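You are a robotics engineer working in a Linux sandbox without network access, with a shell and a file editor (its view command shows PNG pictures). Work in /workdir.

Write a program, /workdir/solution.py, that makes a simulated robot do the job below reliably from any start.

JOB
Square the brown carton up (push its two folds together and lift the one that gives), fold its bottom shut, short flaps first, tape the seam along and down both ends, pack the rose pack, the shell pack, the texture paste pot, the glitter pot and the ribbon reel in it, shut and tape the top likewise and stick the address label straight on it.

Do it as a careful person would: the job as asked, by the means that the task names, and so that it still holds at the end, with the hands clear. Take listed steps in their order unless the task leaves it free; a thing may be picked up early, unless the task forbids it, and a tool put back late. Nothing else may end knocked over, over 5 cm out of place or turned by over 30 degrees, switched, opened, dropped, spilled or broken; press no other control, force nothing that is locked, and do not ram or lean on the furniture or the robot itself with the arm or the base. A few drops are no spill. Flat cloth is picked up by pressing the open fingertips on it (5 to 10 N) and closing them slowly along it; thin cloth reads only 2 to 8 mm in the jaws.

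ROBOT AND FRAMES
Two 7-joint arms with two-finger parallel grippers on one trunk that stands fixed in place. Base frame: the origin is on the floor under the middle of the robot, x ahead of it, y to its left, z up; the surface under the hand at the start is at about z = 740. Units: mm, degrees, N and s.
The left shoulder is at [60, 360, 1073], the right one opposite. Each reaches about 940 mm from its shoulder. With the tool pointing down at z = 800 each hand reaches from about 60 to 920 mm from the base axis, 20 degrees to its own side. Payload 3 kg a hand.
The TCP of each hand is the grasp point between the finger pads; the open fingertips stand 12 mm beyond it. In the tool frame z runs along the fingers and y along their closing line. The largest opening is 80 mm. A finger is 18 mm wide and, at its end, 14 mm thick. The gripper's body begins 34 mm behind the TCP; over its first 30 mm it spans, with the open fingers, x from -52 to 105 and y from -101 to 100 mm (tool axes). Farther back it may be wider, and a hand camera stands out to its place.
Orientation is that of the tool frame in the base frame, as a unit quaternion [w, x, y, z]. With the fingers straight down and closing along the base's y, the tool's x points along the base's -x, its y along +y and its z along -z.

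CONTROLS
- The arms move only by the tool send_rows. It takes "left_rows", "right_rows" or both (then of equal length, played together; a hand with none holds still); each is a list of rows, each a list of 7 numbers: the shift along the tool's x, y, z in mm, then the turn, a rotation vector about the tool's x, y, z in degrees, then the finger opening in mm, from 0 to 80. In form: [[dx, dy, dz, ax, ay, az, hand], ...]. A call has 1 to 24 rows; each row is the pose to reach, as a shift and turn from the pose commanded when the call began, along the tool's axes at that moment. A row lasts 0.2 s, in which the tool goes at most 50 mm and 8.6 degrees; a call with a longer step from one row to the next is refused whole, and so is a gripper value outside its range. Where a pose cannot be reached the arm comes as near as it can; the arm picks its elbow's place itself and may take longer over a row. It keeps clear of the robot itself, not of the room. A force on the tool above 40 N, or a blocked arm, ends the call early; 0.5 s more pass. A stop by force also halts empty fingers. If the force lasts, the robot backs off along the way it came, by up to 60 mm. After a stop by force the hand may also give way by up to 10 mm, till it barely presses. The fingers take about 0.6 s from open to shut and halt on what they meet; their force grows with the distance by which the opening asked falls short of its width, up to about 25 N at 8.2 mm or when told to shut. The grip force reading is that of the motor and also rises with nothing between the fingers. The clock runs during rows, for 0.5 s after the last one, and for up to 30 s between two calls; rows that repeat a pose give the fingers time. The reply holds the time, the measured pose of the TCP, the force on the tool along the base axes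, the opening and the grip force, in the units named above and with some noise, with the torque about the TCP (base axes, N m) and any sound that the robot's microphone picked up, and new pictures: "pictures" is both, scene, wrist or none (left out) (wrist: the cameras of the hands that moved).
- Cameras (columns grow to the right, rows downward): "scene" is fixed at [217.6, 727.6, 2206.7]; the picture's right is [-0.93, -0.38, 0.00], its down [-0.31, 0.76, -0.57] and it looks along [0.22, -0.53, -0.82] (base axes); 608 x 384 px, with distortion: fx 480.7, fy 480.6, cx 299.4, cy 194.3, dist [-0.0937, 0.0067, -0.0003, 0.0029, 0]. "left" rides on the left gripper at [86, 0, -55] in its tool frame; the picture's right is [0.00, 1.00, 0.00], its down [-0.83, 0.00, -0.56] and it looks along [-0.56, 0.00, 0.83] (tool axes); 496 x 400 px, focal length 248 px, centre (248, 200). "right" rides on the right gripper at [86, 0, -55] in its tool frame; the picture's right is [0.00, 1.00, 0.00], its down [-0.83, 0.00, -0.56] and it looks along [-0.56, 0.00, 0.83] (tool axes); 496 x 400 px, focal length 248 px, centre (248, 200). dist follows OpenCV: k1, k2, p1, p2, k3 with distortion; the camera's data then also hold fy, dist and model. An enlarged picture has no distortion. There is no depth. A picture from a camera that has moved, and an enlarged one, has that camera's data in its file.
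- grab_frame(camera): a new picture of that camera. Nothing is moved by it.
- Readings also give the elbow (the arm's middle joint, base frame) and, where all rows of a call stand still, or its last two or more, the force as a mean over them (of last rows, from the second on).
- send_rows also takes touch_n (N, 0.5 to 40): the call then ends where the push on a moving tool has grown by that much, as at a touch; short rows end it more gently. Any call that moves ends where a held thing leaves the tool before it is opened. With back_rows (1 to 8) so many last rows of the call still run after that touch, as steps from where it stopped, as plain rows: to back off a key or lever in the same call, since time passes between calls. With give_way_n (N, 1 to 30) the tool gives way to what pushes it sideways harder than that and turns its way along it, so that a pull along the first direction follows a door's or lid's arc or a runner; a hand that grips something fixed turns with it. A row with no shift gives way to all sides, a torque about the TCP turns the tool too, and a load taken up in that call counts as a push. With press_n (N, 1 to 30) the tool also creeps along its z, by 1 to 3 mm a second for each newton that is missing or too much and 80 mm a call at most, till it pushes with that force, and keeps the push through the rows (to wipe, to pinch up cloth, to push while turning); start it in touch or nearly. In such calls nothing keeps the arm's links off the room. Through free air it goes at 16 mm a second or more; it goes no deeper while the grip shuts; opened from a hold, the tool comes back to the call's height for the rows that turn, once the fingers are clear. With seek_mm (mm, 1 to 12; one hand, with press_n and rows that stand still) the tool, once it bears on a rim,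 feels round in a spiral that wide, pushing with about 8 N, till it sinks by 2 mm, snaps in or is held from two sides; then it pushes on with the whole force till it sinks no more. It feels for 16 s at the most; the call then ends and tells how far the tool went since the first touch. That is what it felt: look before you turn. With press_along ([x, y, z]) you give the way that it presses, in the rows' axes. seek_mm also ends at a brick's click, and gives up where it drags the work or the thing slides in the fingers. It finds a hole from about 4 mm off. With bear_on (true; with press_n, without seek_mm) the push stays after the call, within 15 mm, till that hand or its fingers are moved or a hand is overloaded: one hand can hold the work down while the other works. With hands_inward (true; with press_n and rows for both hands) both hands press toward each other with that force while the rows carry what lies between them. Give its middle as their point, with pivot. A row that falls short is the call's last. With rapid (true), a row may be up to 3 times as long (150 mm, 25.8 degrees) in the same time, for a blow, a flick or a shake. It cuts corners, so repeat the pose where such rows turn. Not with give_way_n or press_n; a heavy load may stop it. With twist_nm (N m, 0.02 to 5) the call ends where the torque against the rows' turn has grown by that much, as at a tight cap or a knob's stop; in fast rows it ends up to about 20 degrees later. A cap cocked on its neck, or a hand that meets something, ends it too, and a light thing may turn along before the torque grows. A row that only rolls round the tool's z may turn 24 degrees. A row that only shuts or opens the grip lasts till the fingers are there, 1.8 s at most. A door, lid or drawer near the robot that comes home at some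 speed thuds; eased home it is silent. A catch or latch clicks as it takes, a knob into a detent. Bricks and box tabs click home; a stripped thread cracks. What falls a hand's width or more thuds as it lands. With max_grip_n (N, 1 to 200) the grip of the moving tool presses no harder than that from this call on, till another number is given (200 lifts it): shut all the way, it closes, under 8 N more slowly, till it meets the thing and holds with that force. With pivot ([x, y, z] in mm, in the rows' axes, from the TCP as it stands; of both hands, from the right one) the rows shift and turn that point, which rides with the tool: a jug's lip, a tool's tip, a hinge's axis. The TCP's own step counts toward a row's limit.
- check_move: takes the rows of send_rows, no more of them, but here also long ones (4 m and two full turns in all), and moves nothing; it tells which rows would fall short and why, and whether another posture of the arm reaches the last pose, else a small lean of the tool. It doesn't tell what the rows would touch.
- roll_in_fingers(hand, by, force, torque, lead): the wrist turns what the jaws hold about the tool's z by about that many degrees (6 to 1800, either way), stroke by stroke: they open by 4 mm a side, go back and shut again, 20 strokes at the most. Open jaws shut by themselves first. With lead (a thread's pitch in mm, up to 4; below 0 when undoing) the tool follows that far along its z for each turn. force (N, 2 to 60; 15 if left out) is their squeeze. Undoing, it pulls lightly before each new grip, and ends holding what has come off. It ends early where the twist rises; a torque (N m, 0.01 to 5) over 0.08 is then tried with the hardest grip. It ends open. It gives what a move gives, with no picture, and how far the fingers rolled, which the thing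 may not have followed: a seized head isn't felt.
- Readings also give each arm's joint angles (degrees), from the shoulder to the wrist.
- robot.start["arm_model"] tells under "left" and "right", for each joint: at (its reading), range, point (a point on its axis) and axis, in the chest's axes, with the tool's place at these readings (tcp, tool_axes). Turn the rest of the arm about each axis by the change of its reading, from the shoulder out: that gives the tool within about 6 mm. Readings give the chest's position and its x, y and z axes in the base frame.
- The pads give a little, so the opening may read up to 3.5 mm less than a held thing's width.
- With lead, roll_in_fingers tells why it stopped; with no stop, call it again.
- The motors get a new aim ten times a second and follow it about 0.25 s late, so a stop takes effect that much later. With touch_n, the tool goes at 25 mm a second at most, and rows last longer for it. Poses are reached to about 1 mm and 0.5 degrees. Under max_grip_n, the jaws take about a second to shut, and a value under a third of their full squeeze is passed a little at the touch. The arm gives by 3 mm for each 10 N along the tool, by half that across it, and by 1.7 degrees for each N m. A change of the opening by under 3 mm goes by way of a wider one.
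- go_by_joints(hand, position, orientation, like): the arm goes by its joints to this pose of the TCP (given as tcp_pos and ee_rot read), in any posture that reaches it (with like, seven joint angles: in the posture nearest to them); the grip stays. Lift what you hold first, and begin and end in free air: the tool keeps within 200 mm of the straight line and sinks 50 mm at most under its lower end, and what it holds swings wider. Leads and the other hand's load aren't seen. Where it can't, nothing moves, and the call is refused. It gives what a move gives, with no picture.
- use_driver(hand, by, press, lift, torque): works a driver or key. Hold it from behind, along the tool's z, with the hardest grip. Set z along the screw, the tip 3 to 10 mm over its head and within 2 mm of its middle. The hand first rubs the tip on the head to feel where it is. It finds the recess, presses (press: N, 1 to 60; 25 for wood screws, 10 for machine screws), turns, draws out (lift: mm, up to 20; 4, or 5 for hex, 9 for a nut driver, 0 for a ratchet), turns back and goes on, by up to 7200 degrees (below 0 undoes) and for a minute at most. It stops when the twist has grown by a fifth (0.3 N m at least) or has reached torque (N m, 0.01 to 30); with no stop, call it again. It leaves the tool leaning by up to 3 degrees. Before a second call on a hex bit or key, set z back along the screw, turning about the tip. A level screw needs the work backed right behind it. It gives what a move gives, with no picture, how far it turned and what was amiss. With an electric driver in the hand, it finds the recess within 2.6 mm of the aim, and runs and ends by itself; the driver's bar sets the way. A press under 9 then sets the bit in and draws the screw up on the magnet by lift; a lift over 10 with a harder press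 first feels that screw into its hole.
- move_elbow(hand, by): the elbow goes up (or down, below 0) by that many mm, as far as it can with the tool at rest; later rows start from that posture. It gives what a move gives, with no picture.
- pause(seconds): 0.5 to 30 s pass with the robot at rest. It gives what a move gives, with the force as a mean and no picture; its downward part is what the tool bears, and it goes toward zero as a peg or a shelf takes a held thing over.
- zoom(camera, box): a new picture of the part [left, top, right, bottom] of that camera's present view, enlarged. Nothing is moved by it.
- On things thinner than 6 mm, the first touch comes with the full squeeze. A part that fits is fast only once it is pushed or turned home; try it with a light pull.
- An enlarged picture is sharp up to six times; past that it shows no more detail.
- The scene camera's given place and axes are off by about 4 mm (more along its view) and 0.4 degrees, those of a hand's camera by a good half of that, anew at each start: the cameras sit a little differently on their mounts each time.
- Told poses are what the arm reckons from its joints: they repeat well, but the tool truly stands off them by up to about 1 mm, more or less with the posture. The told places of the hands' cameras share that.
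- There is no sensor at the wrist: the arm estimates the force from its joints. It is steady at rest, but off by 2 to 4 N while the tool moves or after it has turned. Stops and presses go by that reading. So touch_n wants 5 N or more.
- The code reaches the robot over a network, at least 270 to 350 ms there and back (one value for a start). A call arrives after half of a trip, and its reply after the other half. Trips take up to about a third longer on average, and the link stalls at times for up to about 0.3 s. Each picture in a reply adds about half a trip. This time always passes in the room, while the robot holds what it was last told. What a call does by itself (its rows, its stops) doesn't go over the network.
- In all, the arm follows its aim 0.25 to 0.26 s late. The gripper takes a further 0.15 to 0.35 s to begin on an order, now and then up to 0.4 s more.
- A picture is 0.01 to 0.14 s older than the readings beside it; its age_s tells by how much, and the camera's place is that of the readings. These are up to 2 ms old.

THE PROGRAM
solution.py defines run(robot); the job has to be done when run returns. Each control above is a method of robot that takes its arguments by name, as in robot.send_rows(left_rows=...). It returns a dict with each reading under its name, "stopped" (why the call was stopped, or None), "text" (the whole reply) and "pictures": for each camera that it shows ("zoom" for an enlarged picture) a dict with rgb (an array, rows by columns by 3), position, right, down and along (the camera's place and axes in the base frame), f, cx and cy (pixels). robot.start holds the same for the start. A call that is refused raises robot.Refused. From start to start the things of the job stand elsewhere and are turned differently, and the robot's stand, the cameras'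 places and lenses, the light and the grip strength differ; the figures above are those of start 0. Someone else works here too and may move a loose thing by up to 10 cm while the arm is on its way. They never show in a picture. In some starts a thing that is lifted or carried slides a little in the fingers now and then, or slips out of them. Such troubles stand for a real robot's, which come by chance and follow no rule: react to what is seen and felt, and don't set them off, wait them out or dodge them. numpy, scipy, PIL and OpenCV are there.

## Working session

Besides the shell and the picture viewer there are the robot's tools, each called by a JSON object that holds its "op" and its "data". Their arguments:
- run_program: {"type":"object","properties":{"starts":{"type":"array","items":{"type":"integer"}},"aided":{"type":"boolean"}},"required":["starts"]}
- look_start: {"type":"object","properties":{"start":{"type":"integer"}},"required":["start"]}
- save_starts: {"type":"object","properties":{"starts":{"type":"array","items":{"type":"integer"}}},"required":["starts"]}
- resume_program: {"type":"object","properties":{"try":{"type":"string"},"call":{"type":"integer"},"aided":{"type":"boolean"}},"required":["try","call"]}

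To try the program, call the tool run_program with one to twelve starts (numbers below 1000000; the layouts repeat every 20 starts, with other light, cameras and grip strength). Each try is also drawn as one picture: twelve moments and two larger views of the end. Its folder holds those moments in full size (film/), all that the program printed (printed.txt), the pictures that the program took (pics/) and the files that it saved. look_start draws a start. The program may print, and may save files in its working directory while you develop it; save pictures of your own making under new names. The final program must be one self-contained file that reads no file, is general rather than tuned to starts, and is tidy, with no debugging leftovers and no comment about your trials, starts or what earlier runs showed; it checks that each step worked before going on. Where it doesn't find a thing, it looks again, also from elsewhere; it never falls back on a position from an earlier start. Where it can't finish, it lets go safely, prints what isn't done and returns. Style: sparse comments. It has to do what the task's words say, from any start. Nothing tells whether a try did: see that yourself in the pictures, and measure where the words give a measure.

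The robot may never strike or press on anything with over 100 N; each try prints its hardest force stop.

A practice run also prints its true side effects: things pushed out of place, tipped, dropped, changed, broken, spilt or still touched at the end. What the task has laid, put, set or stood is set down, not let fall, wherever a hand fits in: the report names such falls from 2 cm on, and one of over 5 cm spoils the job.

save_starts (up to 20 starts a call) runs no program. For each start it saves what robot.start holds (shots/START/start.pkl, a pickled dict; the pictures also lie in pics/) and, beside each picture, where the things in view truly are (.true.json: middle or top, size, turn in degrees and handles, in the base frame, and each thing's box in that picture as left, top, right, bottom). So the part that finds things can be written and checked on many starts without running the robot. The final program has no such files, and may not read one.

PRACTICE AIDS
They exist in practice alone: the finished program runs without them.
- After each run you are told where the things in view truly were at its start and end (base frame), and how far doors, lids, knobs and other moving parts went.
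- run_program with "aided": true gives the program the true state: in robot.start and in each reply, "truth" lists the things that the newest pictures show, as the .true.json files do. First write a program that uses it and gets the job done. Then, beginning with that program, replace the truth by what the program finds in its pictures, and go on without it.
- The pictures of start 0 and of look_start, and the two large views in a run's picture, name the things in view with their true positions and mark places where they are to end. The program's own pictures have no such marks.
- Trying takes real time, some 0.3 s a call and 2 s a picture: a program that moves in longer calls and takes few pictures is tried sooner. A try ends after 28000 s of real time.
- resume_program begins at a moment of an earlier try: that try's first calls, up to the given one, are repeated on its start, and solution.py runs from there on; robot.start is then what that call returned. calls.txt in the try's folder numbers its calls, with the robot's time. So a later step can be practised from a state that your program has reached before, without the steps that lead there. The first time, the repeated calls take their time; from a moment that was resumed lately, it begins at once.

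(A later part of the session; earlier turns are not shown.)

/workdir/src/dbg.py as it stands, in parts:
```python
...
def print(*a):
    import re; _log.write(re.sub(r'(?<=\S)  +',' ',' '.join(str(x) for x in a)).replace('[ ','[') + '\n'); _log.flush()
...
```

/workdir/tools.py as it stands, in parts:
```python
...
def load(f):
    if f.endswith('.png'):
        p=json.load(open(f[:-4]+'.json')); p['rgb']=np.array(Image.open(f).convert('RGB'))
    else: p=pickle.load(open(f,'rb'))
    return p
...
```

{"op": "run_program", "data": {"starts": [300,301,302,303,304,305,306,307,308,309]}}

```text
start 300: the program ran to its end; ended at 1043 s after 419 calls; force stops 0; side effects: none; picture: runs/087_start300/film.png
truly, at the start (base frame, mm): brown carton middle [626.0, -282.0, 742.0], turned -112.0 degrees; rose pack middle [578.0, 126.0, 761.0], turned -101.0 degrees; brown carton inside top [585.0, -265.0, 813.0], turned -112.0 degrees; shell pack middle [556.0, 9.0, 759.0], turned -101.0 degrees; texture paste pot middle [670.0, 129.0, 766.0], turned -101.0 degrees; glitter pot middle [655.0, 51.0, 765.0], turned -101.0 degrees; ribbon reel middle [640.0, -28.0, 759.0], turned -101.0 degrees; address label middle [756.0, 55.0, 815.0], turned -91.0 degrees; brown carton back bottom flap middle [494.0, -379.0, 751.0], turned to 0.0 degrees (shut 90.0, open 0.0); brown carton back wall middle [574.0, -412.0, 751.0], turned to 178.0 degrees (shut 90.0, open 0.0); order board middle [611.0, 59.0, 743.0], turned -101.0 degrees; brown carton back top flap middle [654.0, -444.0, 751.0], turned to 0.0 degrees (shut 90.0, open 0.0); brown carton front bottom flap middle [546.0, -250.0, 742.0], turned to 0.0 degrees (shut 90.0, open 0.0); brown carton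 left bottom flap middle [561.0, -223.0, 748.0], turned to 0.0 degrees (shut 90.0, open 0.0); label feeder middle [794.0, 54.0, 777.0], turned -91.0 degrees; brown carton left wall middle [637.0, -254.0, 748.0], turned to 2.0 degrees (shut 90.0, open 0.0)
truly, at the end (base frame, mm): brown carton middle [585.0, -341.0, 792.0], turned -166.0 degrees; address label middle [555.0, -240.0, 845.0], turned -76.0 degrees; brown carton right top flap middle [500.0, -287.0, 839.0], turned to 89.9 degrees (shut 90.0, open 0.0); brown carton front top flap middle [576.0, -306.0, 843.0], turned to 90.2 degrees (shut 90.0, open 0.0); brown carton right wall middle [466.0, -296.0, 792.0], turned to 87.7 degrees (shut 90.0, open 0.0); brown carton back top flap middle [554.0, -238.0, 843.0], turned to 90.2 degrees (shut 90.0, open 0.0); brown carton left top flap middle [630.0, -257.0, 839.0], turned to 89.9 degrees (shut 90.0, open 0.0)
truly, parts that move: brown carton back bottom flap turns from 90 (shut) to 0 (open) degrees: 0 at the start, -2.1 to 90.3 on the way, 90 at the end; brown carton back wall turns from 90 (shut) to 0 (open) degrees: 178 at the start, 45 to 178 on the way, 92.3 at the end; brown carton back top flap turns from 90 (shut) to 0 (open) degrees: 0 at the start, -97.5 to 90.3 on the way, 90.2 at the end; brown carton front bottom flap turns from 90 (shut) to 0 (open) degrees: 0 at the start, -0.7 to 90.3 on the way, 90 at the end; brown carton left bottom flap turns from 90 (shut) to 0 (open) degrees: 0 at the start, 0 to 113.1 on the way, 89.7 at the end; brown carton left wall turns from 90 (shut) to 0 (open) degrees: 2 at the start, 2 to 135 on the way, 87.7 at the end; brown carton left top flap turns from 90 (shut) to 0 (open) degrees: 0 at the start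, -0.7 to 110.4 on the way, 89.9 at the end; brown carton front top flap turns from 90 (shut) to 0 (open) degrees: 0 at the start, -98.1 to 90.3 on the way, 90.2 at the end

start 301: the program ran to its end; ended at 979 s after 404 calls; force stops 0; side effects: rose pack was let fall 2 cm into its place; picture: runs/087_start301/film.png
truly, at the start (base frame, mm): brown carton middle [657.0, -148.0, 742.0], turned -114.0 degrees; rose pack middle [599.0, 88.0, 761.0], turned 86.0 degrees; brown carton inside top [616.0, -130.0, 813.0], turned -114.0 degrees; shell pack middle [607.0, 208.0, 759.0], turned 86.0 degrees; texture paste pot middle [507.0, 74.0, 766.0], turned 86.0 degrees; glitter pot middle [513.0, 154.0, 765.0], turned 86.0 degrees; ribbon reel middle [518.0, 234.0, 759.0], turned 86.0 degrees; address label middle [708.0, 75.0, 815.0], turned -83.0 degrees; order board middle [558.0, 151.0, 743.0], turned 86.0 degrees; brown carton back wall middle [600.0, -276.0, 751.0], turned to 178.0 degrees (shut 90.0, open 0.0); brown carton back top flap middle [679.0, -311.0, 751.0], turned to 0.0 degrees (shut 90.0, open 0.0); brown carton left wall middle [669.0, -121.0, 748.0], turned to 2.0 degrees (shut 90.0, open 0.0); brown carton front top flap middle [736.0, -183.0, 742.0], turned to 0.0 degrees (shut 90.0, open 0.0); brown carton left top flap middle [745.0, -154.0, 748.0], turned to 0.0 degrees (shut 90.0, open 0.0); brown carton right wall middle [588.0, -304.0, 744.0], turned to 2.0 degrees (shut 90.0, open 0.0); brown carton right top flap middle [663.0, -337.0, 744.0], turned to -0.0 degrees (shut 90.0, open 0.0)
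truly, at the end (base frame, mm): brown carton middle [564.0, -259.0, 792.0], turned -166.0 degrees; address label middle [530.0, -158.0, 845.0], turned -76.0 degrees; brown carton right top flap middle [480.0, -205.0, 839.0], turned to 89.9 degrees (shut 90.0, open 0.0); brown carton front top flap middle [555.0, -225.0, 843.0], turned to 90.2 degrees (shut 90.0, open 0.0); teal tape gun middle [631.0, -582.0, 769.0], turned 15.0 degrees; brown carton right wall middle [445.0, -215.0, 792.0], turned to 87.9 degrees (shut 90.0, open 0.0)
truly, parts that move: brown carton back wall turns from 90 (shut) to 0 (open) degrees: 178 at the start, 45 to 178 on the way, 92.1 at the end; brown carton back top flap turns from 90 (shut) to 0 (open) degrees: 0 at the start, -96.6 to 90.3 on the way, 90.2 at the end; brown carton left wall turns from 90 (shut) to 0 (open) degrees: 2 at the start, 2 to 135 on the way, 87.9 at the end; brown carton front top flap turns from 90 (shut) to 0 (open) degrees: 0 at the start, -98.5 to 90.3 on the way, 90.2 at the end; brown carton left top flap turns from 90 (shut) to 0 (open) degrees: 0 at the start, -1 to 110.4 on the way, 89.9 at the end; brown carton right wall turns from 90 (shut) to 0 (open) degrees: 2 at the start, 2 to 135 on the way, 87.9 at the end; brown carton right top flap turns from 90 (shut) to 0 (open) degrees: -0 at the start, -0 to 109.4 on the way, 89.9 at the end; brown carton left bottom flap turns from 90 (shut) to 0 (open) degrees: 0 at the start, 0 to 114.4 on the way, 89.7 at the end

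start 302: the program ran to its end; ended at 1075 s after 431 calls; force stops 0; side effects: none; picture: runs/087_start302/film.png
truly, at the start (base frame, mm): brown carton middle [667.0, -186.0, 742.0], turned -88.0 degrees; rose pack middle [526.0, 189.0, 761.0], turned -105.0 degrees; brown carton inside top [622.0, -188.0, 813.0], turned -88.0 degrees; shell pack middle [496.0, 73.0, 759.0], turned -105.0 degrees; texture paste pot middle [618.0, 186.0, 766.0], turned -105.0 degrees; glitter pot middle [598.0, 109.0, 765.0], turned -105.0 degrees; ribbon reel middle [578.0, 31.0, 759.0], turned -105.0 degrees; address label middle [735.0, 115.0, 815.0], turned -71.0 degrees; brown carton back bottom flap middle [586.0, -330.0, 751.0], turned to 0.0 degrees (shut 90.0, open 0.0); brown carton back wall middle [672.0, -326.0, 751.0], turned to 178.0 degrees (shut 90.0, open 0.0); brown carton front bottom flap middle [581.0, -190.0, 742.0], turned to 0.0 degrees (shut 90.0, open 0.0); brown carton back top flap middle [759.0, -323.0, 751.0], turned to 0.0 degrees (shut 90.0, open 0.0); brown carton left bottom flap middle [583.0, -160.0, 748.0], turned to 0.0 degrees (shut 90.0, open 0.0); order board middle [555.0, 120.0, 743.0], turned -105.0 degrees; brown carton left wall middle [666.0, -156.0, 748.0], turned to 2.0 degrees (shut 90.0, open 0.0); brown carton front top flap middle [753.0, -183.0, 742.0], turned to 0.0 degrees (shut 90.0, open 0.0)
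truly, at the end (base frame, mm): brown carton middle [562.0, -281.0, 792.0], turned -164.0 degrees; address label middle [529.0, -180.0, 845.0], turned -75.0 degrees; brown carton right top flap middle [476.0, -229.0, 839.0], turned to 89.9 degrees (shut 90.0, open 0.0); brown carton front top flap middle [553.0, -247.0, 843.0], turned to 90.2 degrees (shut 90.0, open 0.0); teal tape gun middle [631.0, -529.0, 769.0], turned 0.0 degrees; brown carton right wall middle [442.0, -240.0, 792.0], turned to 87.5 degrees (shut 90.0, open 0.0)
truly, parts that move: brown carton back bottom flap turns from 90 (shut) to 0 (open) degrees: 0 at the start, -1.5 to 90.3 on the way, 90 at the end; brown carton back wall turns from 90 (shut) to 0 (open) degrees: 178 at the start, 45 to 178 on the way, 92.5 at the end; brown carton front bottom flap turns from 90 (shut) to 0 (open) degrees: 0 at the start, -1 to 90.4 on the way, 90 at the end; brown carton back top flap turns from 90 (shut) to 0 (open) degrees: 0 at the start, -97.6 to 90.3 on the way, 90.2 at the end; brown carton left bottom flap turns from 90 (shut) to 0 (open) degrees: 0 at the start, 0 to 113.6 on the way, 89.7 at the end; brown carton left wall turns from 90 (shut) to 0 (open) degrees: 2 at the start, 2 to 135 on the way, 87.5 at the end; brown carton front top flap turns from 90 (shut) to 0 (open) degrees: 0 at the start, -97.8 to 90.3 on the way, 90.2 at the end; brown carton left top flap turns from 90 (shut) to 0 (open) degrees: 0 at the start, -2.1 to 110.5 on the way, 89.9 at the end

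start 303: the program ran to its end; ended at 1074 s after 429 calls; force stops 0; side effects: none; picture: runs/087_start303/film.png
truly, at the start (base frame, mm): brown carton middle [622.0, -297.0, 742.0], turned -95.0 degrees; rose pack middle [668.0, -13.0, 761.0], turned 109.0 degrees; brown carton inside top [578.0, -294.0, 813.0], turned -95.0 degrees; shell pack middle [629.0, 100.0, 759.0], turned 109.0 degrees; texture paste pot middle [590.0, -61.0, 766.0], turned 109.0 degrees; glitter pot middle [564.0, 14.0, 765.0], turned 109.0 degrees; ribbon reel middle [537.0, 90.0, 759.0], turned 109.0 degrees; address label middle [778.0, 11.0, 815.0], turned -103.0 degrees; brown carton back bottom flap middle [524.0, -430.0, 751.0], turned to 0.0 degrees (shut 90.0, open 0.0); brown carton back wall middle [610.0, -437.0, 751.0], turned to 178.0 degrees (shut 90.0, open 0.0); order board middle [606.0, 29.0, 743.0], turned 109.0 degrees; brown carton front bottom flap middle [536.0, -290.0, 742.0], turned to 0.0 degrees (shut 90.0, open 0.0); brown carton right bottom flap middle [525.0, -460.0, 744.0], turned to -0.0 degrees (shut 90.0, open 0.0); brown carton left bottom flap middle [542.0, -260.0, 748.0], turned to 0.0 degrees (shut 90.0, open 0.0); brown carton right wall middle [608.0, -467.0, 744.0], turned to 2.0 degrees (shut 90.0, open 0.0); brown carton left wall middle [625.0, -267.0, 748.0], turned to 2.0 degrees (shut 90.0, open 0.0)
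truly, at the end (base frame, mm): brown carton middle [586.0, -381.0, 792.0], turned -168.0 degrees; address label middle [556.0, -279.0, 845.0], turned -79.0 degrees; brown carton right top flap middle [504.0, -323.0, 839.0], turned to 89.9 degrees (shut 90.0, open 0.0); brown carton front top flap middle [579.0, -346.0, 843.0], turned to 90.2 degrees (shut 90.0, open 0.0); brown carton right wall middle [469.0, -332.0, 792.0], turned to 87.4 degrees (shut 90.0, open 0.0); brown carton back top flap middle [558.0, -277.0, 843.0], turned to 90.2 degrees (shut 90.0, open 0.0)
truly, parts that move: brown carton back bottom flap turns from 90 (shut) to 0 (open) degrees: 0 at the start, -1.5 to 90.3 on the way, 90 at the end; brown carton back wall turns from 90 (shut) to 0 (open) degrees: 178 at the start, 45 to 178 on the way, 92.6 at the end; brown carton front bottom flap turns from 90 (shut) to 0 (open) degrees: 0 at the start, -0.5 to 90.3 on the way, 90 at the end; brown carton right bottom flap turns from 90 (shut) to 0 (open) degrees: -0 at the start, -0 to 112.4 on the way, 89.7 at the end; brown carton left bottom flap turns from 90 (shut) to 0 (open) degrees: 0 at the start, 0 to 113.1 on the way, 89.7 at the end; brown carton right wall turns from 90 (shut) to 0 (open) degrees: 2 at the start, 2 to 135 on the way, 87.4 at the end; brown carton left wall turns from 90 (shut) to 0 (open) degrees: 2 at the start, 2 to 135 on the way, 87.4 at the end; brown carton back top flap turns from 90 (shut) to 0 (open) degrees: 0 at the start, -96.7 to 90.3 on the way, 90.2 at the end

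start 304: the program ran to its end; ended at 1014 s after 419 calls; force stops 0; side effects: shell pack was let fall 2 cm into its place; picture: runs/087_start304/film.png
truly, at the start (base frame, mm): brown carton middle [600.0, -111.0, 742.0], turned -103.0 degrees; rose pack middle [567.0, 290.0, 761.0], turned -93.0 degrees; brown carton inside top [556.0, -101.0, 813.0], turned -103.0 degrees; shell pack middle [561.0, 170.0, 759.0], turned -93.0 degrees; texture paste pot middle [658.0, 305.0, 766.0], turned -93.0 degrees; glitter pot middle [654.0, 226.0, 765.0], turned -93.0 degrees; ribbon reel middle [650.0, 146.0, 759.0], turned -93.0 degrees; address label middle [785.0, 159.0, 815.0], turned -81.0 degrees; brown carton back wall middle [567.0, -247.0, 751.0], turned to 178.0 degrees (shut 90.0, open 0.0); brown carton back top flap middle [651.0, -267.0, 751.0], turned to 0.0 degrees (shut 90.0, open 0.0); brown carton right wall middle [560.0, -277.0, 744.0], turned to 2.0 degrees (shut 90.0, open 0.0); brown carton left wall middle [607.0, -82.0, 748.0], turned to 2.0 degrees (shut 90.0, open 0.0); brown carton back bottom flap middle [483.0, -227.0, 751.0], turned to 0.0 degrees (shut 90.0, open 0.0); brown carton front top flap middle [684.0, -131.0, 742.0], turned to 0.0 degrees (shut 90.0, open 0.0); brown carton right top flap middle [641.0, -296.0, 744.0], turned to -0.0 degrees (shut 90.0, open 0.0); brown carton left top flap middle [687.0, -101.0, 748.0], turned to 0.0 degrees (shut 90.0, open 0.0)
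truly, at the end (base frame, mm): brown carton middle [568.0, -261.0, 792.0], turned -165.0 degrees; address label middle [536.0, -161.0, 845.0], turned -75.0 degrees; brown carton right top flap middle [482.0, -209.0, 839.0], turned to 89.9 degrees (shut 90.0, open 0.0); brown carton front top flap middle [558.0, -227.0, 843.0], turned to 90.2 degrees (shut 90.0, open 0.0); brown carton right wall middle [448.0, -220.0, 792.0], turned to 87.5 degrees (shut 90.0, open 0.0)
truly, parts that move: brown carton back wall turns from 90 (shut) to 0 (open) degrees: 178 at the start, 45 to 178 on the way, 92.5 at the end; brown carton back top flap turns from 90 (shut) to 0 (open) degrees: 0 at the start, -97.3 to 90.3 on the way, 90.2 at the end; brown carton right wall turns from 90 (shut) to 0 (open) degrees: 2 at the start, 2 to 135 on the way, 87.5 at the end; brown carton left wall turns from 90 (shut) to 0 (open) degrees: 2 at the start, 2 to 135 on the way, 87.5 at the end; brown carton back bottom flap turns from 90 (shut) to 0 (open) degrees: 0 at the start, -1.5 to 90.3 on the way, 90 at the end; brown carton front top flap turns from 90 (shut) to 0 (open) degrees: 0 at the start, -98.9 to 90.3 on the way, 90.2 at the end; brown carton right top flap turns from 90 (shut) to 0 (open) degrees: -0 at the start, -0 to 109.1 on the way, 89.9 at the end; brown carton left top flap turns from 90 (shut) to 0 (open) degrees: 0 at the start, -0.7 to 110.5 on the way, 89.9 at the end

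start 305: the program ran to its end; ended at 995 s after 412 calls; force stops 0; side effects: none; picture: runs/087_start305/film.png
truly, at the start (base frame, mm): rose pack middle [539.0, 110.0, 761.0], turned 93.0 degrees; brown carton inside top [452.0, -285.0, 813.0], turned -84.0 degrees; shell pack middle [532.0, 230.0, 759.0], turned 93.0 degrees; texture paste pot middle [450.0, 86.0, 766.0], turned 93.0 degrees; glitter pot middle [446.0, 166.0, 765.0], turned 93.0 degrees; ribbon reel middle [441.0, 246.0, 759.0], turned 93.0 degrees; address label middle [682.0, 38.0, 815.0], turned -81.0 degrees; brown carton left top flap middle [576.0, -243.0, 748.0], turned to 0.0 degrees (shut 90.0, open 0.0); brown carton front top flap middle [583.0, -272.0, 742.0], turned to 0.0 degrees (shut 90.0, open 0.0); brown carton left wall middle [494.0, -251.0, 748.0], turned to 2.0 degrees (shut 90.0, open 0.0); brown carton back top flap middle [596.0, -412.0, 751.0], turned to 0.0 degrees (shut 90.0, open 0.0); brown carton back wall middle [510.0, -420.0, 751.0], turned to 178.0 degrees (shut 90.0, open 0.0); order board middle [491.0, 168.0, 743.0], turned 93.0 degrees; brown carton left bottom flap middle [412.0, -259.0, 748.0], turned to 0.0 degrees (shut 90.0, open 0.0); brown carton front bottom flap middle [411.0, -289.0, 742.0], turned to 0.0 degrees (shut 90.0, open 0.0); brown carton right wall middle [513.0, -450.0, 744.0], turned to 2.0 degrees (shut 90.0, open 0.0)
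truly, at the end (base frame, mm): brown carton middle [556.0, -320.0, 792.0], turned -165.0 degrees; address label middle [525.0, -220.0, 845.0], turned -75.0 degrees; brown carton right top flap middle [471.0, -267.0, 839.0], turned to 89.9 degrees (shut 90.0, open 0.0); brown carton front top flap middle [547.0, -285.0, 843.0], turned to 90.2 degrees (shut 90.0, open 0.0); brown carton right wall middle [437.0, -277.0, 792.0], turned to 87.5 degrees (shut 90.0, open 0.0); brown carton back top flap middle [523.0, -217.0, 843.0], turned to 90.2 degrees (shut 90.0, open 0.0); teal tape gun middle [600.0, -632.0, 769.0], turned -9.0 degrees
truly, parts that move: brown carton left top flap turns from 90 (shut) to 0 (open) degrees: 0 at the start, -1 to 110.4 on the way, 89.9 at the end; brown carton front top flap turns from 90 (shut) to 0 (open) degrees: 0 at the start, -98.2 to 90.3 on the way, 90.2 at the end; brown carton left wall turns from 90 (shut) to 0 (open) degrees: 2 at the start, 2 to 135 on the way, 87.5 at the end; brown carton back top flap turns from 90 (shut) to 0 (open) degrees: 0 at the start, -97.1 to 90.3 on the way, 90.2 at the end; brown carton back wall turns from 90 (shut) to 0 (open) degrees: 178 at the start, 45 to 178 on the way, 92.5 at the end; brown carton left bottom flap turns from 90 (shut) to 0 (open) degrees: 0 at the start, 0 to 113.3 on the way, 89.7 at the end; brown carton front bottom flap turns from 90 (shut) to 0 (open) degrees: 0 at the start, -0.3 to 90.3 on the way, 90 at the end; brown carton right wall turns from 90 (shut) to 0 (open) degrees: 2 at the start, 2 to 135 on the way, 87.5 at the end

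start 306: the program ran to its end; ended at 1043 s after 413 calls; force stops 0; side effects: rose pack was let fall 3 cm into its place; picture: runs/087_start306/film.png
truly, at the start (base frame, mm): brown carton middle [639.0, -241.0, 742.0], turned -60.0 degrees; rose pack middle [685.0, -34.0, 761.0], turned 85.0 degrees; brown carton inside top [600.0, -263.0, 813.0], turned -60.0 degrees; shell pack middle [696.0, 86.0, 759.0], turned 85.0 degrees; texture paste pot middle [594.0, -46.0, 766.0], turned 85.0 degrees; glitter pot middle [601.0, 34.0, 765.0], turned 85.0 degrees; ribbon reel middle [608.0, 114.0, 759.0], turned 85.0 degrees; address label middle [813.0, 58.0, 815.0], turned -110.0 degrees; brown carton left bottom flap middle [552.0, -256.0, 748.0], turned to 0.0 degrees (shut 90.0, open 0.0); brown carton front bottom flap middle [564.0, -284.0, 742.0], turned to 0.0 degrees (shut 90.0, open 0.0); brown carton left wall middle [624.0, -215.0, 748.0], turned to 2.0 degrees (shut 90.0, open 0.0); order board middle [646.0, 30.0, 743.0], turned 85.0 degrees; brown carton back bottom flap middle [633.0, -405.0, 751.0], turned to 0.0 degrees (shut 90.0, open 0.0); brown carton back wall middle [708.0, -362.0, 751.0], turned to 178.0 degrees (shut 90.0, open 0.0); brown carton left top flap middle [695.0, -174.0, 748.0], turned to 0.0 degrees (shut 90.0, open 0.0); brown carton front top flap middle [714.0, -198.0, 742.0], turned to 0.0 degrees (shut 90.0, open 0.0)
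truly, at the end (base frame, mm): brown carton middle [615.0, -357.0, 792.0], turned -171.0 degrees; address label middle [594.0, -255.0, 845.0], turned -80.0 degrees; brown carton right top flap middle [535.0, -296.0, 839.0], turned to 89.9 degrees (shut 90.0, open 0.0); brown carton front top flap middle [609.0, -322.0, 843.0], turned to 90.2 degrees (shut 90.0, open 0.0); brown carton right wall middle [500.0, -303.0, 792.0], turned to 88.0 degrees (shut 90.0, open 0.0); brown carton back top flap middle [593.0, -251.0, 843.0], turned to 90.2 degrees (shut 90.0, open 0.0)
truly, parts that move: brown carton left bottom flap turns from 90 (shut) to 0 (open) degrees: 0 at the start, 0 to 113.2 on the way, 89.7 at the end; brown carton front bottom flap turns from 90 (shut) to 0 (open) degrees: 0 at the start, -0.9 to 90.3 on the way, 90 at the end; brown carton left wall turns from 90 (shut) to 0 (open) degrees: 2 at the start, 2 to 135 on the way, 88 at the end; brown carton back bottom flap turns from 90 (shut) to 0 (open) degrees: 0 at the start, -1.5 to 90.3 on the way, 90 at the end; brown carton back wall turns from 90 (shut) to 0 (open) degrees: 178 at the start, 45 to 178 on the way, 92 at the end; brown carton left top flap turns from 90 (shut) to 0 (open) degrees: 0 at the start, -0.6 to 106.8 on the way, 89.9 at the end; brown carton front top flap turns from 90 (shut) to 0 (open) degrees: 0 at the start, -97.6 to 90.3 on the way, 90.2 at the end; brown carton back top flap turns from 90 (shut) to 0 (open) degrees: 0 at the start, -98 to 90.3 on the way, 90.2 at the end

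start 307: the program ran to its end; ended at 1006 s after 404 calls; force stops 0; side effects: rose pack was let fall 2 cm into its place; picture: runs/087_start307/film.png
truly, at the start (base frame, mm): rose pack middle [438.0, 238.0, 761.0], turned -85.0 degrees; brown carton inside top [474.0, -142.0, 813.0], turned -89.0 degrees; shell pack middle [448.0, 118.0, 759.0], turned -85.0 degrees; texture paste pot middle [526.0, 265.0, 766.0], turned -85.0 degrees; glitter pot middle [533.0, 185.0, 765.0], turned -85.0 degrees; ribbon reel middle [539.0, 105.0, 759.0], turned -85.0 degrees; address label middle [641.0, 83.0, 815.0], turned -66.0 degrees; brown carton back wall middle [520.0, -281.0, 751.0], turned to 178.0 degrees (shut 90.0, open 0.0); brown carton back top flap middle [606.0, -280.0, 751.0], turned to 0.0 degrees (shut 90.0, open 0.0); brown carton right wall middle [520.0, -311.0, 744.0], turned to 2.0 degrees (shut 90.0, open 0.0); brown carton back bottom flap middle [434.0, -282.0, 751.0], turned to 0.0 degrees (shut 90.0, open 0.0); brown carton right top flap middle [603.0, -310.0, 744.0], turned to -0.0 degrees (shut 90.0, open 0.0); brown carton left wall middle [518.0, -111.0, 748.0], turned to 2.0 degrees (shut 90.0, open 0.0); brown carton right bottom flap middle [438.0, -312.0, 744.0], turned to -0.0 degrees (shut 90.0, open 0.0); brown carton front top flap middle [605.0, -140.0, 742.0], turned to 0.0 degrees (shut 90.0, open 0.0); brown carton left top flap middle [601.0, -110.0, 748.0], turned to 0.0 degrees (shut 90.0, open 0.0)
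truly, at the end (base frame, mm): brown carton middle [568.0, -296.0, 792.0], turned -166.0 degrees; address label middle [542.0, -197.0, 845.0], turned -75.0 degrees; teal tape gun middle [567.0, -587.0, 769.0], turned 10.0 degrees; brown carton right top flap middle [485.0, -241.0, 839.0], turned to 89.9 degrees (shut 90.0, open 0.0); brown carton front top flap middle [560.0, -261.0, 843.0], turned to 90.2 degrees (shut 90.0, open 0.0); order board middle [488.0, 181.0, 743.0], turned -85.0 degrees; brown carton right wall middle [450.0, -251.0, 792.0], turned to 88.0 degrees (shut 90.0, open 0.0); brown carton back top flap middle [539.0, -192.0, 843.0], turned to 90.2 degrees (shut 90.0, open 0.0)
truly, parts that move: brown carton back wall turns from 90 (shut) to 0 (open) degrees: 178 at the start, 45 to 178 on the way, 92 at the end; brown carton back top flap turns from 90 (shut) to 0 (open) degrees: 0 at the start, -97.4 to 90.3 on the way, 90.2 at the end; brown carton right wall turns from 90 (shut) to 0 (open) degrees: 2 at the start, 2 to 135 on the way, 88 at the end; brown carton back bottom flap turns from 90 (shut) to 0 (open) degrees: 0 at the start, -1.5 to 90.3 on the way, 90 at the end; brown carton right top flap turns from 90 (shut) to 0 (open) degrees: -0 at the start, -0 to 109.1 on the way, 89.9 at the end; brown carton left wall turns from 90 (shut) to 0 (open) degrees: 2 at the start, 2 to 135 on the way, 88 at the end; brown carton right bottom flap turns from 90 (shut) to 0 (open) degrees: -0 at the start, -0 to 113.8 on the way, 89.7 at the end; brown carton front top flap turns from 90 (shut) to 0 (open) degrees: 0 at the start, -97.5 to 90.3 on the way, 90.2 at the end

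start 308: the program ran to its end; ended at 1029 s after 407 calls; force stops 0; side effects: none; picture: runs/087_start308/film.png
truly, at the start (base frame, mm): brown carton middle [534.0, -248.0, 742.0], turned -66.0 degrees; rose pack middle [498.0, 27.0, 761.0], turned 74.0 degrees; brown carton inside top [493.0, -266.0, 813.0], turned -66.0 degrees; shell pack middle [532.0, 142.0, 759.0], turned 74.0 degrees; texture paste pot middle [406.0, 33.0, 766.0], turned 74.0 degrees; glitter pot middle [429.0, 110.0, 765.0], turned 74.0 degrees; ribbon reel middle [451.0, 187.0, 759.0], turned 74.0 degrees; address label middle [661.0, 60.0, 815.0], turned -112.0 degrees; label feeder middle [696.0, 46.0, 777.0], turned -112.0 degrees; order board middle [472.0, 97.0, 743.0], turned 74.0 degrees; brown carton back bottom flap middle [513.0, -411.0, 751.0], turned to 0.0 degrees (shut 90.0, open 0.0); brown carton back wall middle [592.0, -375.0, 751.0], turned to 178.0 degrees (shut 90.0, open 0.0); brown carton front bottom flap middle [455.0, -283.0, 742.0], turned to 0.0 degrees (shut 90.0, open 0.0); brown carton left bottom flap middle [447.0, -254.0, 748.0], turned to 0.0 degrees (shut 90.0, open 0.0); brown carton back top flap middle [670.0, -340.0, 751.0], turned to 0.0 degrees (shut 90.0, open 0.0); brown carton left wall middle [522.0, -220.0, 748.0], turned to 2.0 degrees (shut 90.0, open 0.0)
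truly, at the end (base frame, mm): brown carton middle [553.0, -321.0, 792.0], turned -166.0 degrees; address label middle [527.0, -220.0, 845.0], turned -76.0 degrees; brown carton right top flap middle [468.0, -266.0, 839.0], turned to 89.9 degrees (shut 90.0, open 0.0); brown carton front top flap middle [544.0, -286.0, 843.0], turned to 90.2 degrees (shut 90.0, open 0.0); brown carton right wall middle [434.0, -276.0, 792.0], turned to 87.3 degrees (shut 90.0, open 0.0); teal tape gun middle [591.0, -579.0, 769.0], turned 13.0 degrees; brown carton back top flap middle [521.0, -218.0, 843.0], turned to 90.2 degrees (shut 90.0, open 0.0); brown carton left top flap middle [598.0, -238.0, 839.0], turned to 89.9 degrees (shut 90.0, open 0.0)
truly, parts that move: brown carton back bottom flap turns from 90 (shut) to 0 (open) degrees: 0 at the start, -1.5 to 90.3 on the way, 90 at the end; brown carton back wall turns from 90 (shut) to 0 (open) degrees: 178 at the start, 45 to 178 on the way, 92.7 at the end; brown carton front bottom flap turns from 90 (shut) to 0 (open) degrees: 0 at the start, -0.7 to 90.4 on the way, 90 at the end; brown carton left bottom flap turns from 90 (shut) to 0 (open) degrees: 0 at the start, 0 to 115 on the way, 89.7 at the end; brown carton back top flap turns from 90 (shut) to 0 (open) degrees: 0 at the start, -97.4 to 90.3 on the way, 90.2 at the end; brown carton left wall turns from 90 (shut) to 0 (open) degrees: 2 at the start, 2 to 135 on the way, 87.3 at the end; brown carton front top flap turns from 90 (shut) to 0 (open) degrees: 0 at the start, -99.7 to 90.3 on the way, 90.2 at the end; brown carton left top flap turns from 90 (shut) to 0 (open) degrees: 0 at the start, -1.1 to 110.4 on the way, 89.9 at the end

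start 309: the program ran to its end; ended at 1005 s after 400 calls; force stops 0; side effects: none; picture: runs/087_start309/film.png
truly, at the start (base frame, mm): rose pack middle [529.0, 378.0, 761.0], turned -93.0 degrees; brown carton inside top [516.0, -176.0, 813.0], turned -59.0 degrees; shell pack middle [522.0, 259.0, 759.0], turned -93.0 degrees; texture paste pot middle [620.0, 394.0, 766.0], turned -93.0 degrees; glitter pot middle [615.0, 314.0, 765.0], turned -93.0 degrees; ribbon reel middle [611.0, 234.0, 759.0], turned -93.0 degrees; address label middle [735.0, 169.0, 815.0], turned -79.0 degrees; brown carton left wall middle [539.0, -127.0, 748.0], turned to 2.0 degrees (shut 90.0, open 0.0); brown carton left bottom flap middle [468.0, -169.0, 748.0], turned to 0.0 degrees (shut 90.0, open 0.0); brown carton left top flap middle [610.0, -85.0, 748.0], turned to 0.0 degrees (shut 90.0, open 0.0); order board middle [570.0, 316.0, 743.0], turned -93.0 degrees; brown carton front bottom flap middle [480.0, -197.0, 742.0], turned to 0.0 degrees (shut 90.0, open 0.0); brown carton front top flap middle [629.0, -109.0, 742.0], turned to 0.0 degrees (shut 90.0, open 0.0); brown carton back wall middle [626.0, -274.0, 751.0], turned to 178.0 degrees (shut 90.0, open 0.0); brown carton back bottom flap middle [551.0, -318.0, 751.0], turned to 0.0 degrees (shut 90.0, open 0.0); brown carton back top flap middle [700.0, -230.0, 751.0], turned to 0.0 degrees (shut 90.0, open 0.0)
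truly, at the end (base frame, mm): brown carton middle [566.0, -262.0, 792.0], turned -165.0 degrees; address label middle [533.0, -160.0, 845.0], turned -75.0 degrees; order board middle [571.0, 316.0, 743.0], turned -93.0 degrees; brown carton right top flap middle [481.0, -209.0, 839.0], turned to 89.9 degrees (shut 90.0, open 0.0); brown carton front top flap middle [557.0, -227.0, 843.0], turned to 90.2 degrees (shut 90.0, open 0.0); teal tape gun middle [643.0, -477.0, 769.0], turned 1.0 degrees; brown carton right wall middle [447.0, -219.0, 792.0], turned to 88.0 degrees (shut 90.0, open 0.0)
truly, parts that move: brown carton left wall turns from 90 (shut) to 0 (open) degrees: 2 at the start, 2 to 135 on the way, 88 at the end; brown carton left bottom flap turns from 90 (shut) to 0 (open) degrees: 0 at the start, 0 to 113.5 on the way, 89.7 at the end; brown carton left top flap turns from 90 (shut) to 0 (open) degrees: 0 at the start, -0.6 to 110.4 on the way, 89.9 at the end; brown carton front bottom flap turns from 90 (shut) to 0 (open) degrees: 0 at the start, -0.8 to 90.3 on the way, 90 at the end; brown carton front top flap turns from 90 (shut) to 0 (open) degrees: 0 at the start, -97.9 to 90.3 on the way, 90.2 at the end; brown carton back wall turns from 90 (shut) to 0 (open) degrees: 178 at the start, 45 to 178 on the way, 92 at the end; brown carton back bottom flap turns from 90 (shut) to 0 (open) degrees: 0 at the start, -1.5 to 90.3 on the way, 90 at the end; brown carton back top flap turns from 90 (shut) to 0 (open) degrees: 0 at the start, -97.9 to 90.3 on the way, 90.2 at the end
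```

```bash
cd /workdir; for d in runs/087*; do echo "$d printed: $(cat $d/printed.txt 2>/dev/null | head -3) pics $(ls $d/pics/*.png | wc -l)"; done; ls runs/087_start300 runs/087_start300/pics | head -20; tail -5 runs/087_start300/calls.txt | cut -c1-200; cat $(ls runs/087_start300/pics/*.json | tail -1) | head -c 600
```

```text
runs/087_start300 printed:  pics 53
runs/087_start301 printed:  pics 52
runs/087_start302 printed:  pics 56
runs/087_start303 printed:  pics 55
runs/087_start304 printed:  pics 55
runs/087_start305 printed:  pics 52
runs/087_start306 printed:  pics 52
runs/087_start307 printed:  pics 52
runs/087_start308 printed:  pics 52
runs/087_start309 printed:  pics 52
runs/087_start300:
calls.txt
film
film.png
pics
printed.txt
solution.py

runs/087_start300/pics:
000_left.json
000_left.png
000_right.json
000_right.png
000_scene.json
000_scene.png
002_right.json
002_right.png
004_left.json
004_left.png
005_right.json
415 1033.5 s send_rows
416 1037.6 s send_rows
417 1037.9 s grab_frame
418 1040.5 s send_rows
419 1043.2 s send_rows
{"position": [566.3, -270.2, 1083.3], "right": [-0.0045, 1.0, -0.0043], "down": [0.9839, 0.0053, 0.1788], "along": [0.1788, -0.0034, -0.9839], "f": 248.0, "cx": 248.0, "cy": 200.0, "age_s": 0.021}
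```

```bash
cd /workdir && cat > proof.py <<'E'
import sys,glob,json,cv2,numpy as np
rows=[]
for d in sys.argv[1:]:
    P=[(f,json.load(open(f[:-3]+'json'))) for f in sorted(glob.glob('runs/%s/pics/*_right.png'%d))]
    tape=[k for k,(f,j) in enumerate(P) if -0.78<j['along'][2]<-0.66 and j['position'][2]>1060 and j['position'][1]<-100 and abs(j['along'][0])>0.6 and (abs(j['position'][2]-1113)<4 or abs(j['position'][2]-1071.5)<4)]
    t1=[k for k in tape if P[k][1]['position'][2]>1100]; t2=[k for k in tape if P[k][1]['position'][2]<1100]
    spread=[k for k,(f,j) in enumerate(P) if abs(j['position'][2]-1127)<4 and j['along'][2]<-0.9 and (not t2 or k<t2[0])]
    print(d,'tape looks',len(t1),len(t2),'spread looks',len(spread))
    def im(k,half):
        a=cv2.imread(P[k][0]); cy=200 if k in tape else 160
        return cv2.resize(a[max(cy-half,0):cy+half,248-half:248+half],(220,220),interpolation=cv2.INTER_AREA if half>110 else cv2.INTER_CUBIC)
    r=[im(k,115) for k in t1[-2:]]+[im(k,85) for k in spread[-1:]]+[im(k,115) for k in t2[-2:]]+[im(len(P)-1,125)]
    r=np.hstack(r+[np.zeros((220,220,3),np.uint8)]*(6-len(r))); cv2.putText(r,d[-3:],(3,16),0,0.6,(0,255,255),2); rows.append(r)
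cv2.imwrite('w/a.png',np.vstack(rows[:6]))
if rows[6:]: cv2.imwrite('w/b.png',np.vstack(rows[6:]))
E
python3 - $(cd runs; ls -d 087*) < proof.py
```

```text
087_start300 tape looks 0 0 spread looks 8
087_start301 tape looks 0 0 spread looks 8
087_start302 tape looks 0 0 spread looks 8
087_start303 tape looks 0 0 spread looks 8
087_start304 tape looks 0 0 spread looks 9
087_start305 tape looks 0 0 spread looks 8
087_start306 tape looks 0 0 spread looks 8
087_start307 tape looks 0 0 spread looks 8
087_start308 tape looks 0 0 spread looks 8
087_start309 tape looks 0 0 spread looks 8
```

View /workdir/w/a.png

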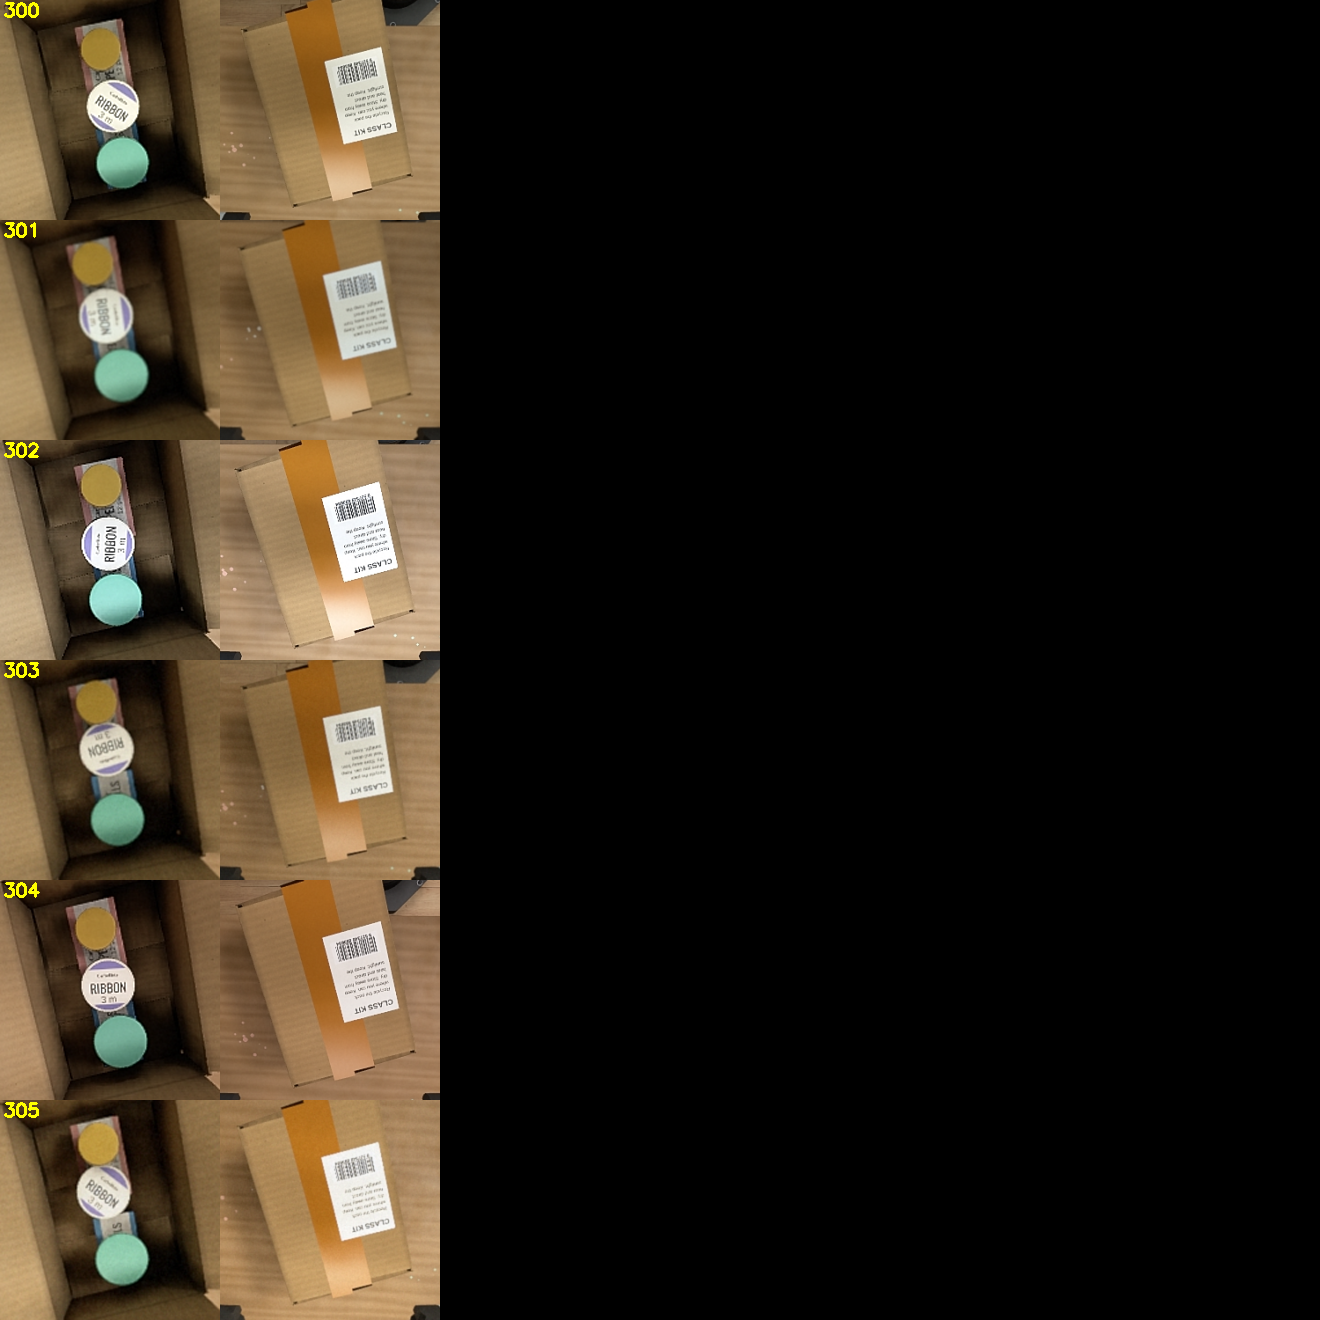

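View /workdir/w/b.png

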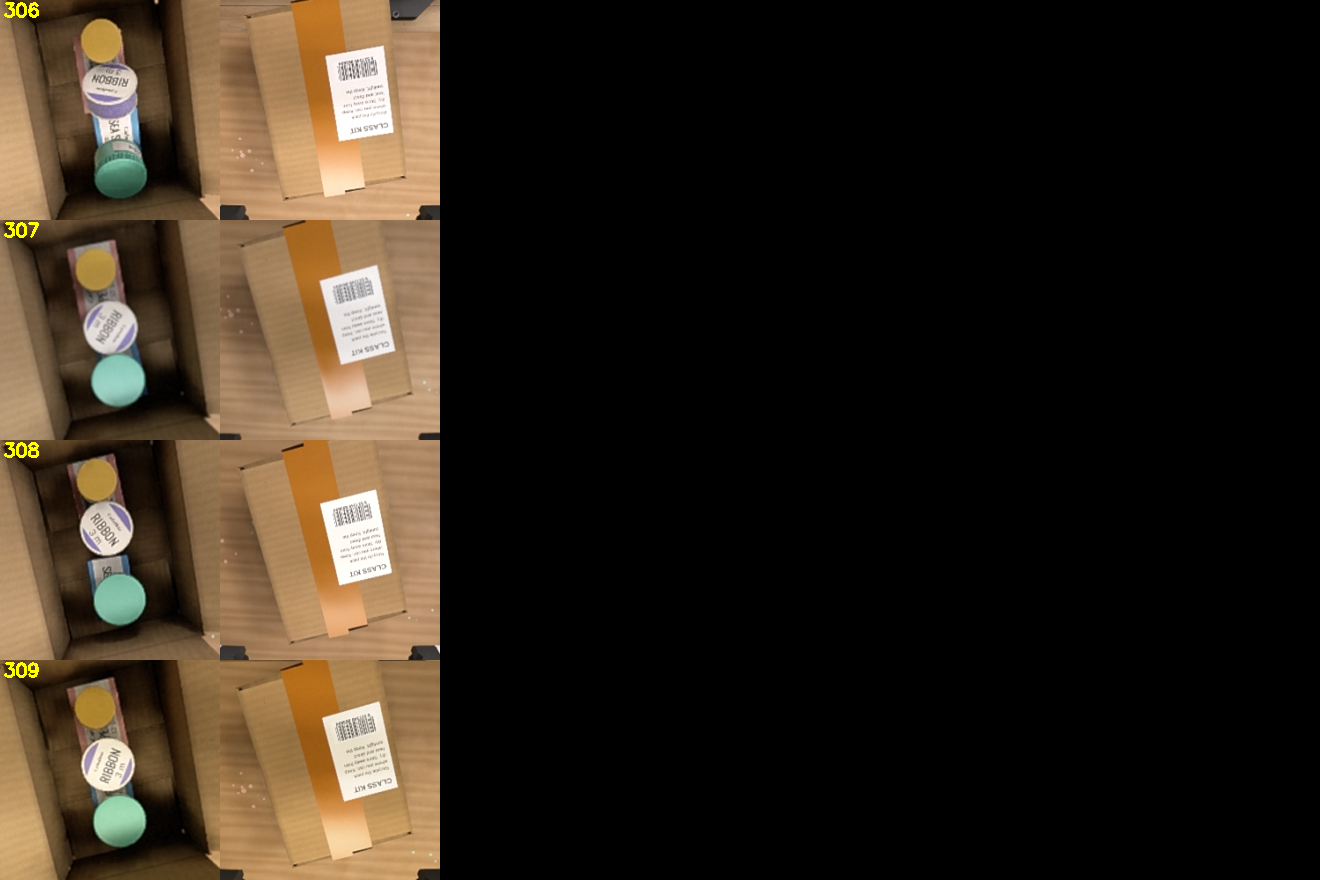

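```bash
cd /workdir && python3 - <<'E'
s=open('proof.py').read()
s=s.replace("-0.78<j['along'][2]<-0.66","-0.93<j['along'][2]<-0.895").replace("abs(j['along'][0])>0.6","abs(j['along'][1])>0.03")
s=s.replace("(220,220)","(150,150)").replace("(220,220,3)","(150,150,3)")
s=s[:s.index("cv2.imwrite('w/a.png'")]+"rows+=[rows[0]*0]*(len(rows)%2)\ncv2.imwrite('w/a.png',np.hstack([np.vstack(rows[:len(rows)//2]),np.vstack(rows[len(rows)//2:])]))\n"
s=s.replace("cy=200 if k in tape","cy=290 if k in tape").replace("im(k,115)","im(k,85)")
open('proof.py','w').write(s)
E
python3 - $(cd runs; ls -d 087*) < proof.py
```

```text
087_start300 tape looks 2 2 spread looks 8
087_start301 tape looks 2 2 spread looks 8
087_start302 tape looks 2 2 spread looks 8
087_start303 tape looks 2 2 spread looks 8
087_start304 tape looks 2 2 spread looks 9
087_start305 tape looks 2 2 spread looks 8
087_start306 tape looks 2 2 spread looks 8
087_start307 tape looks 2 2 spread looks 8
087_start308 tape looks 2 2 spread looks 8
087_start309 tape looks 2 2 spread looks 8
```

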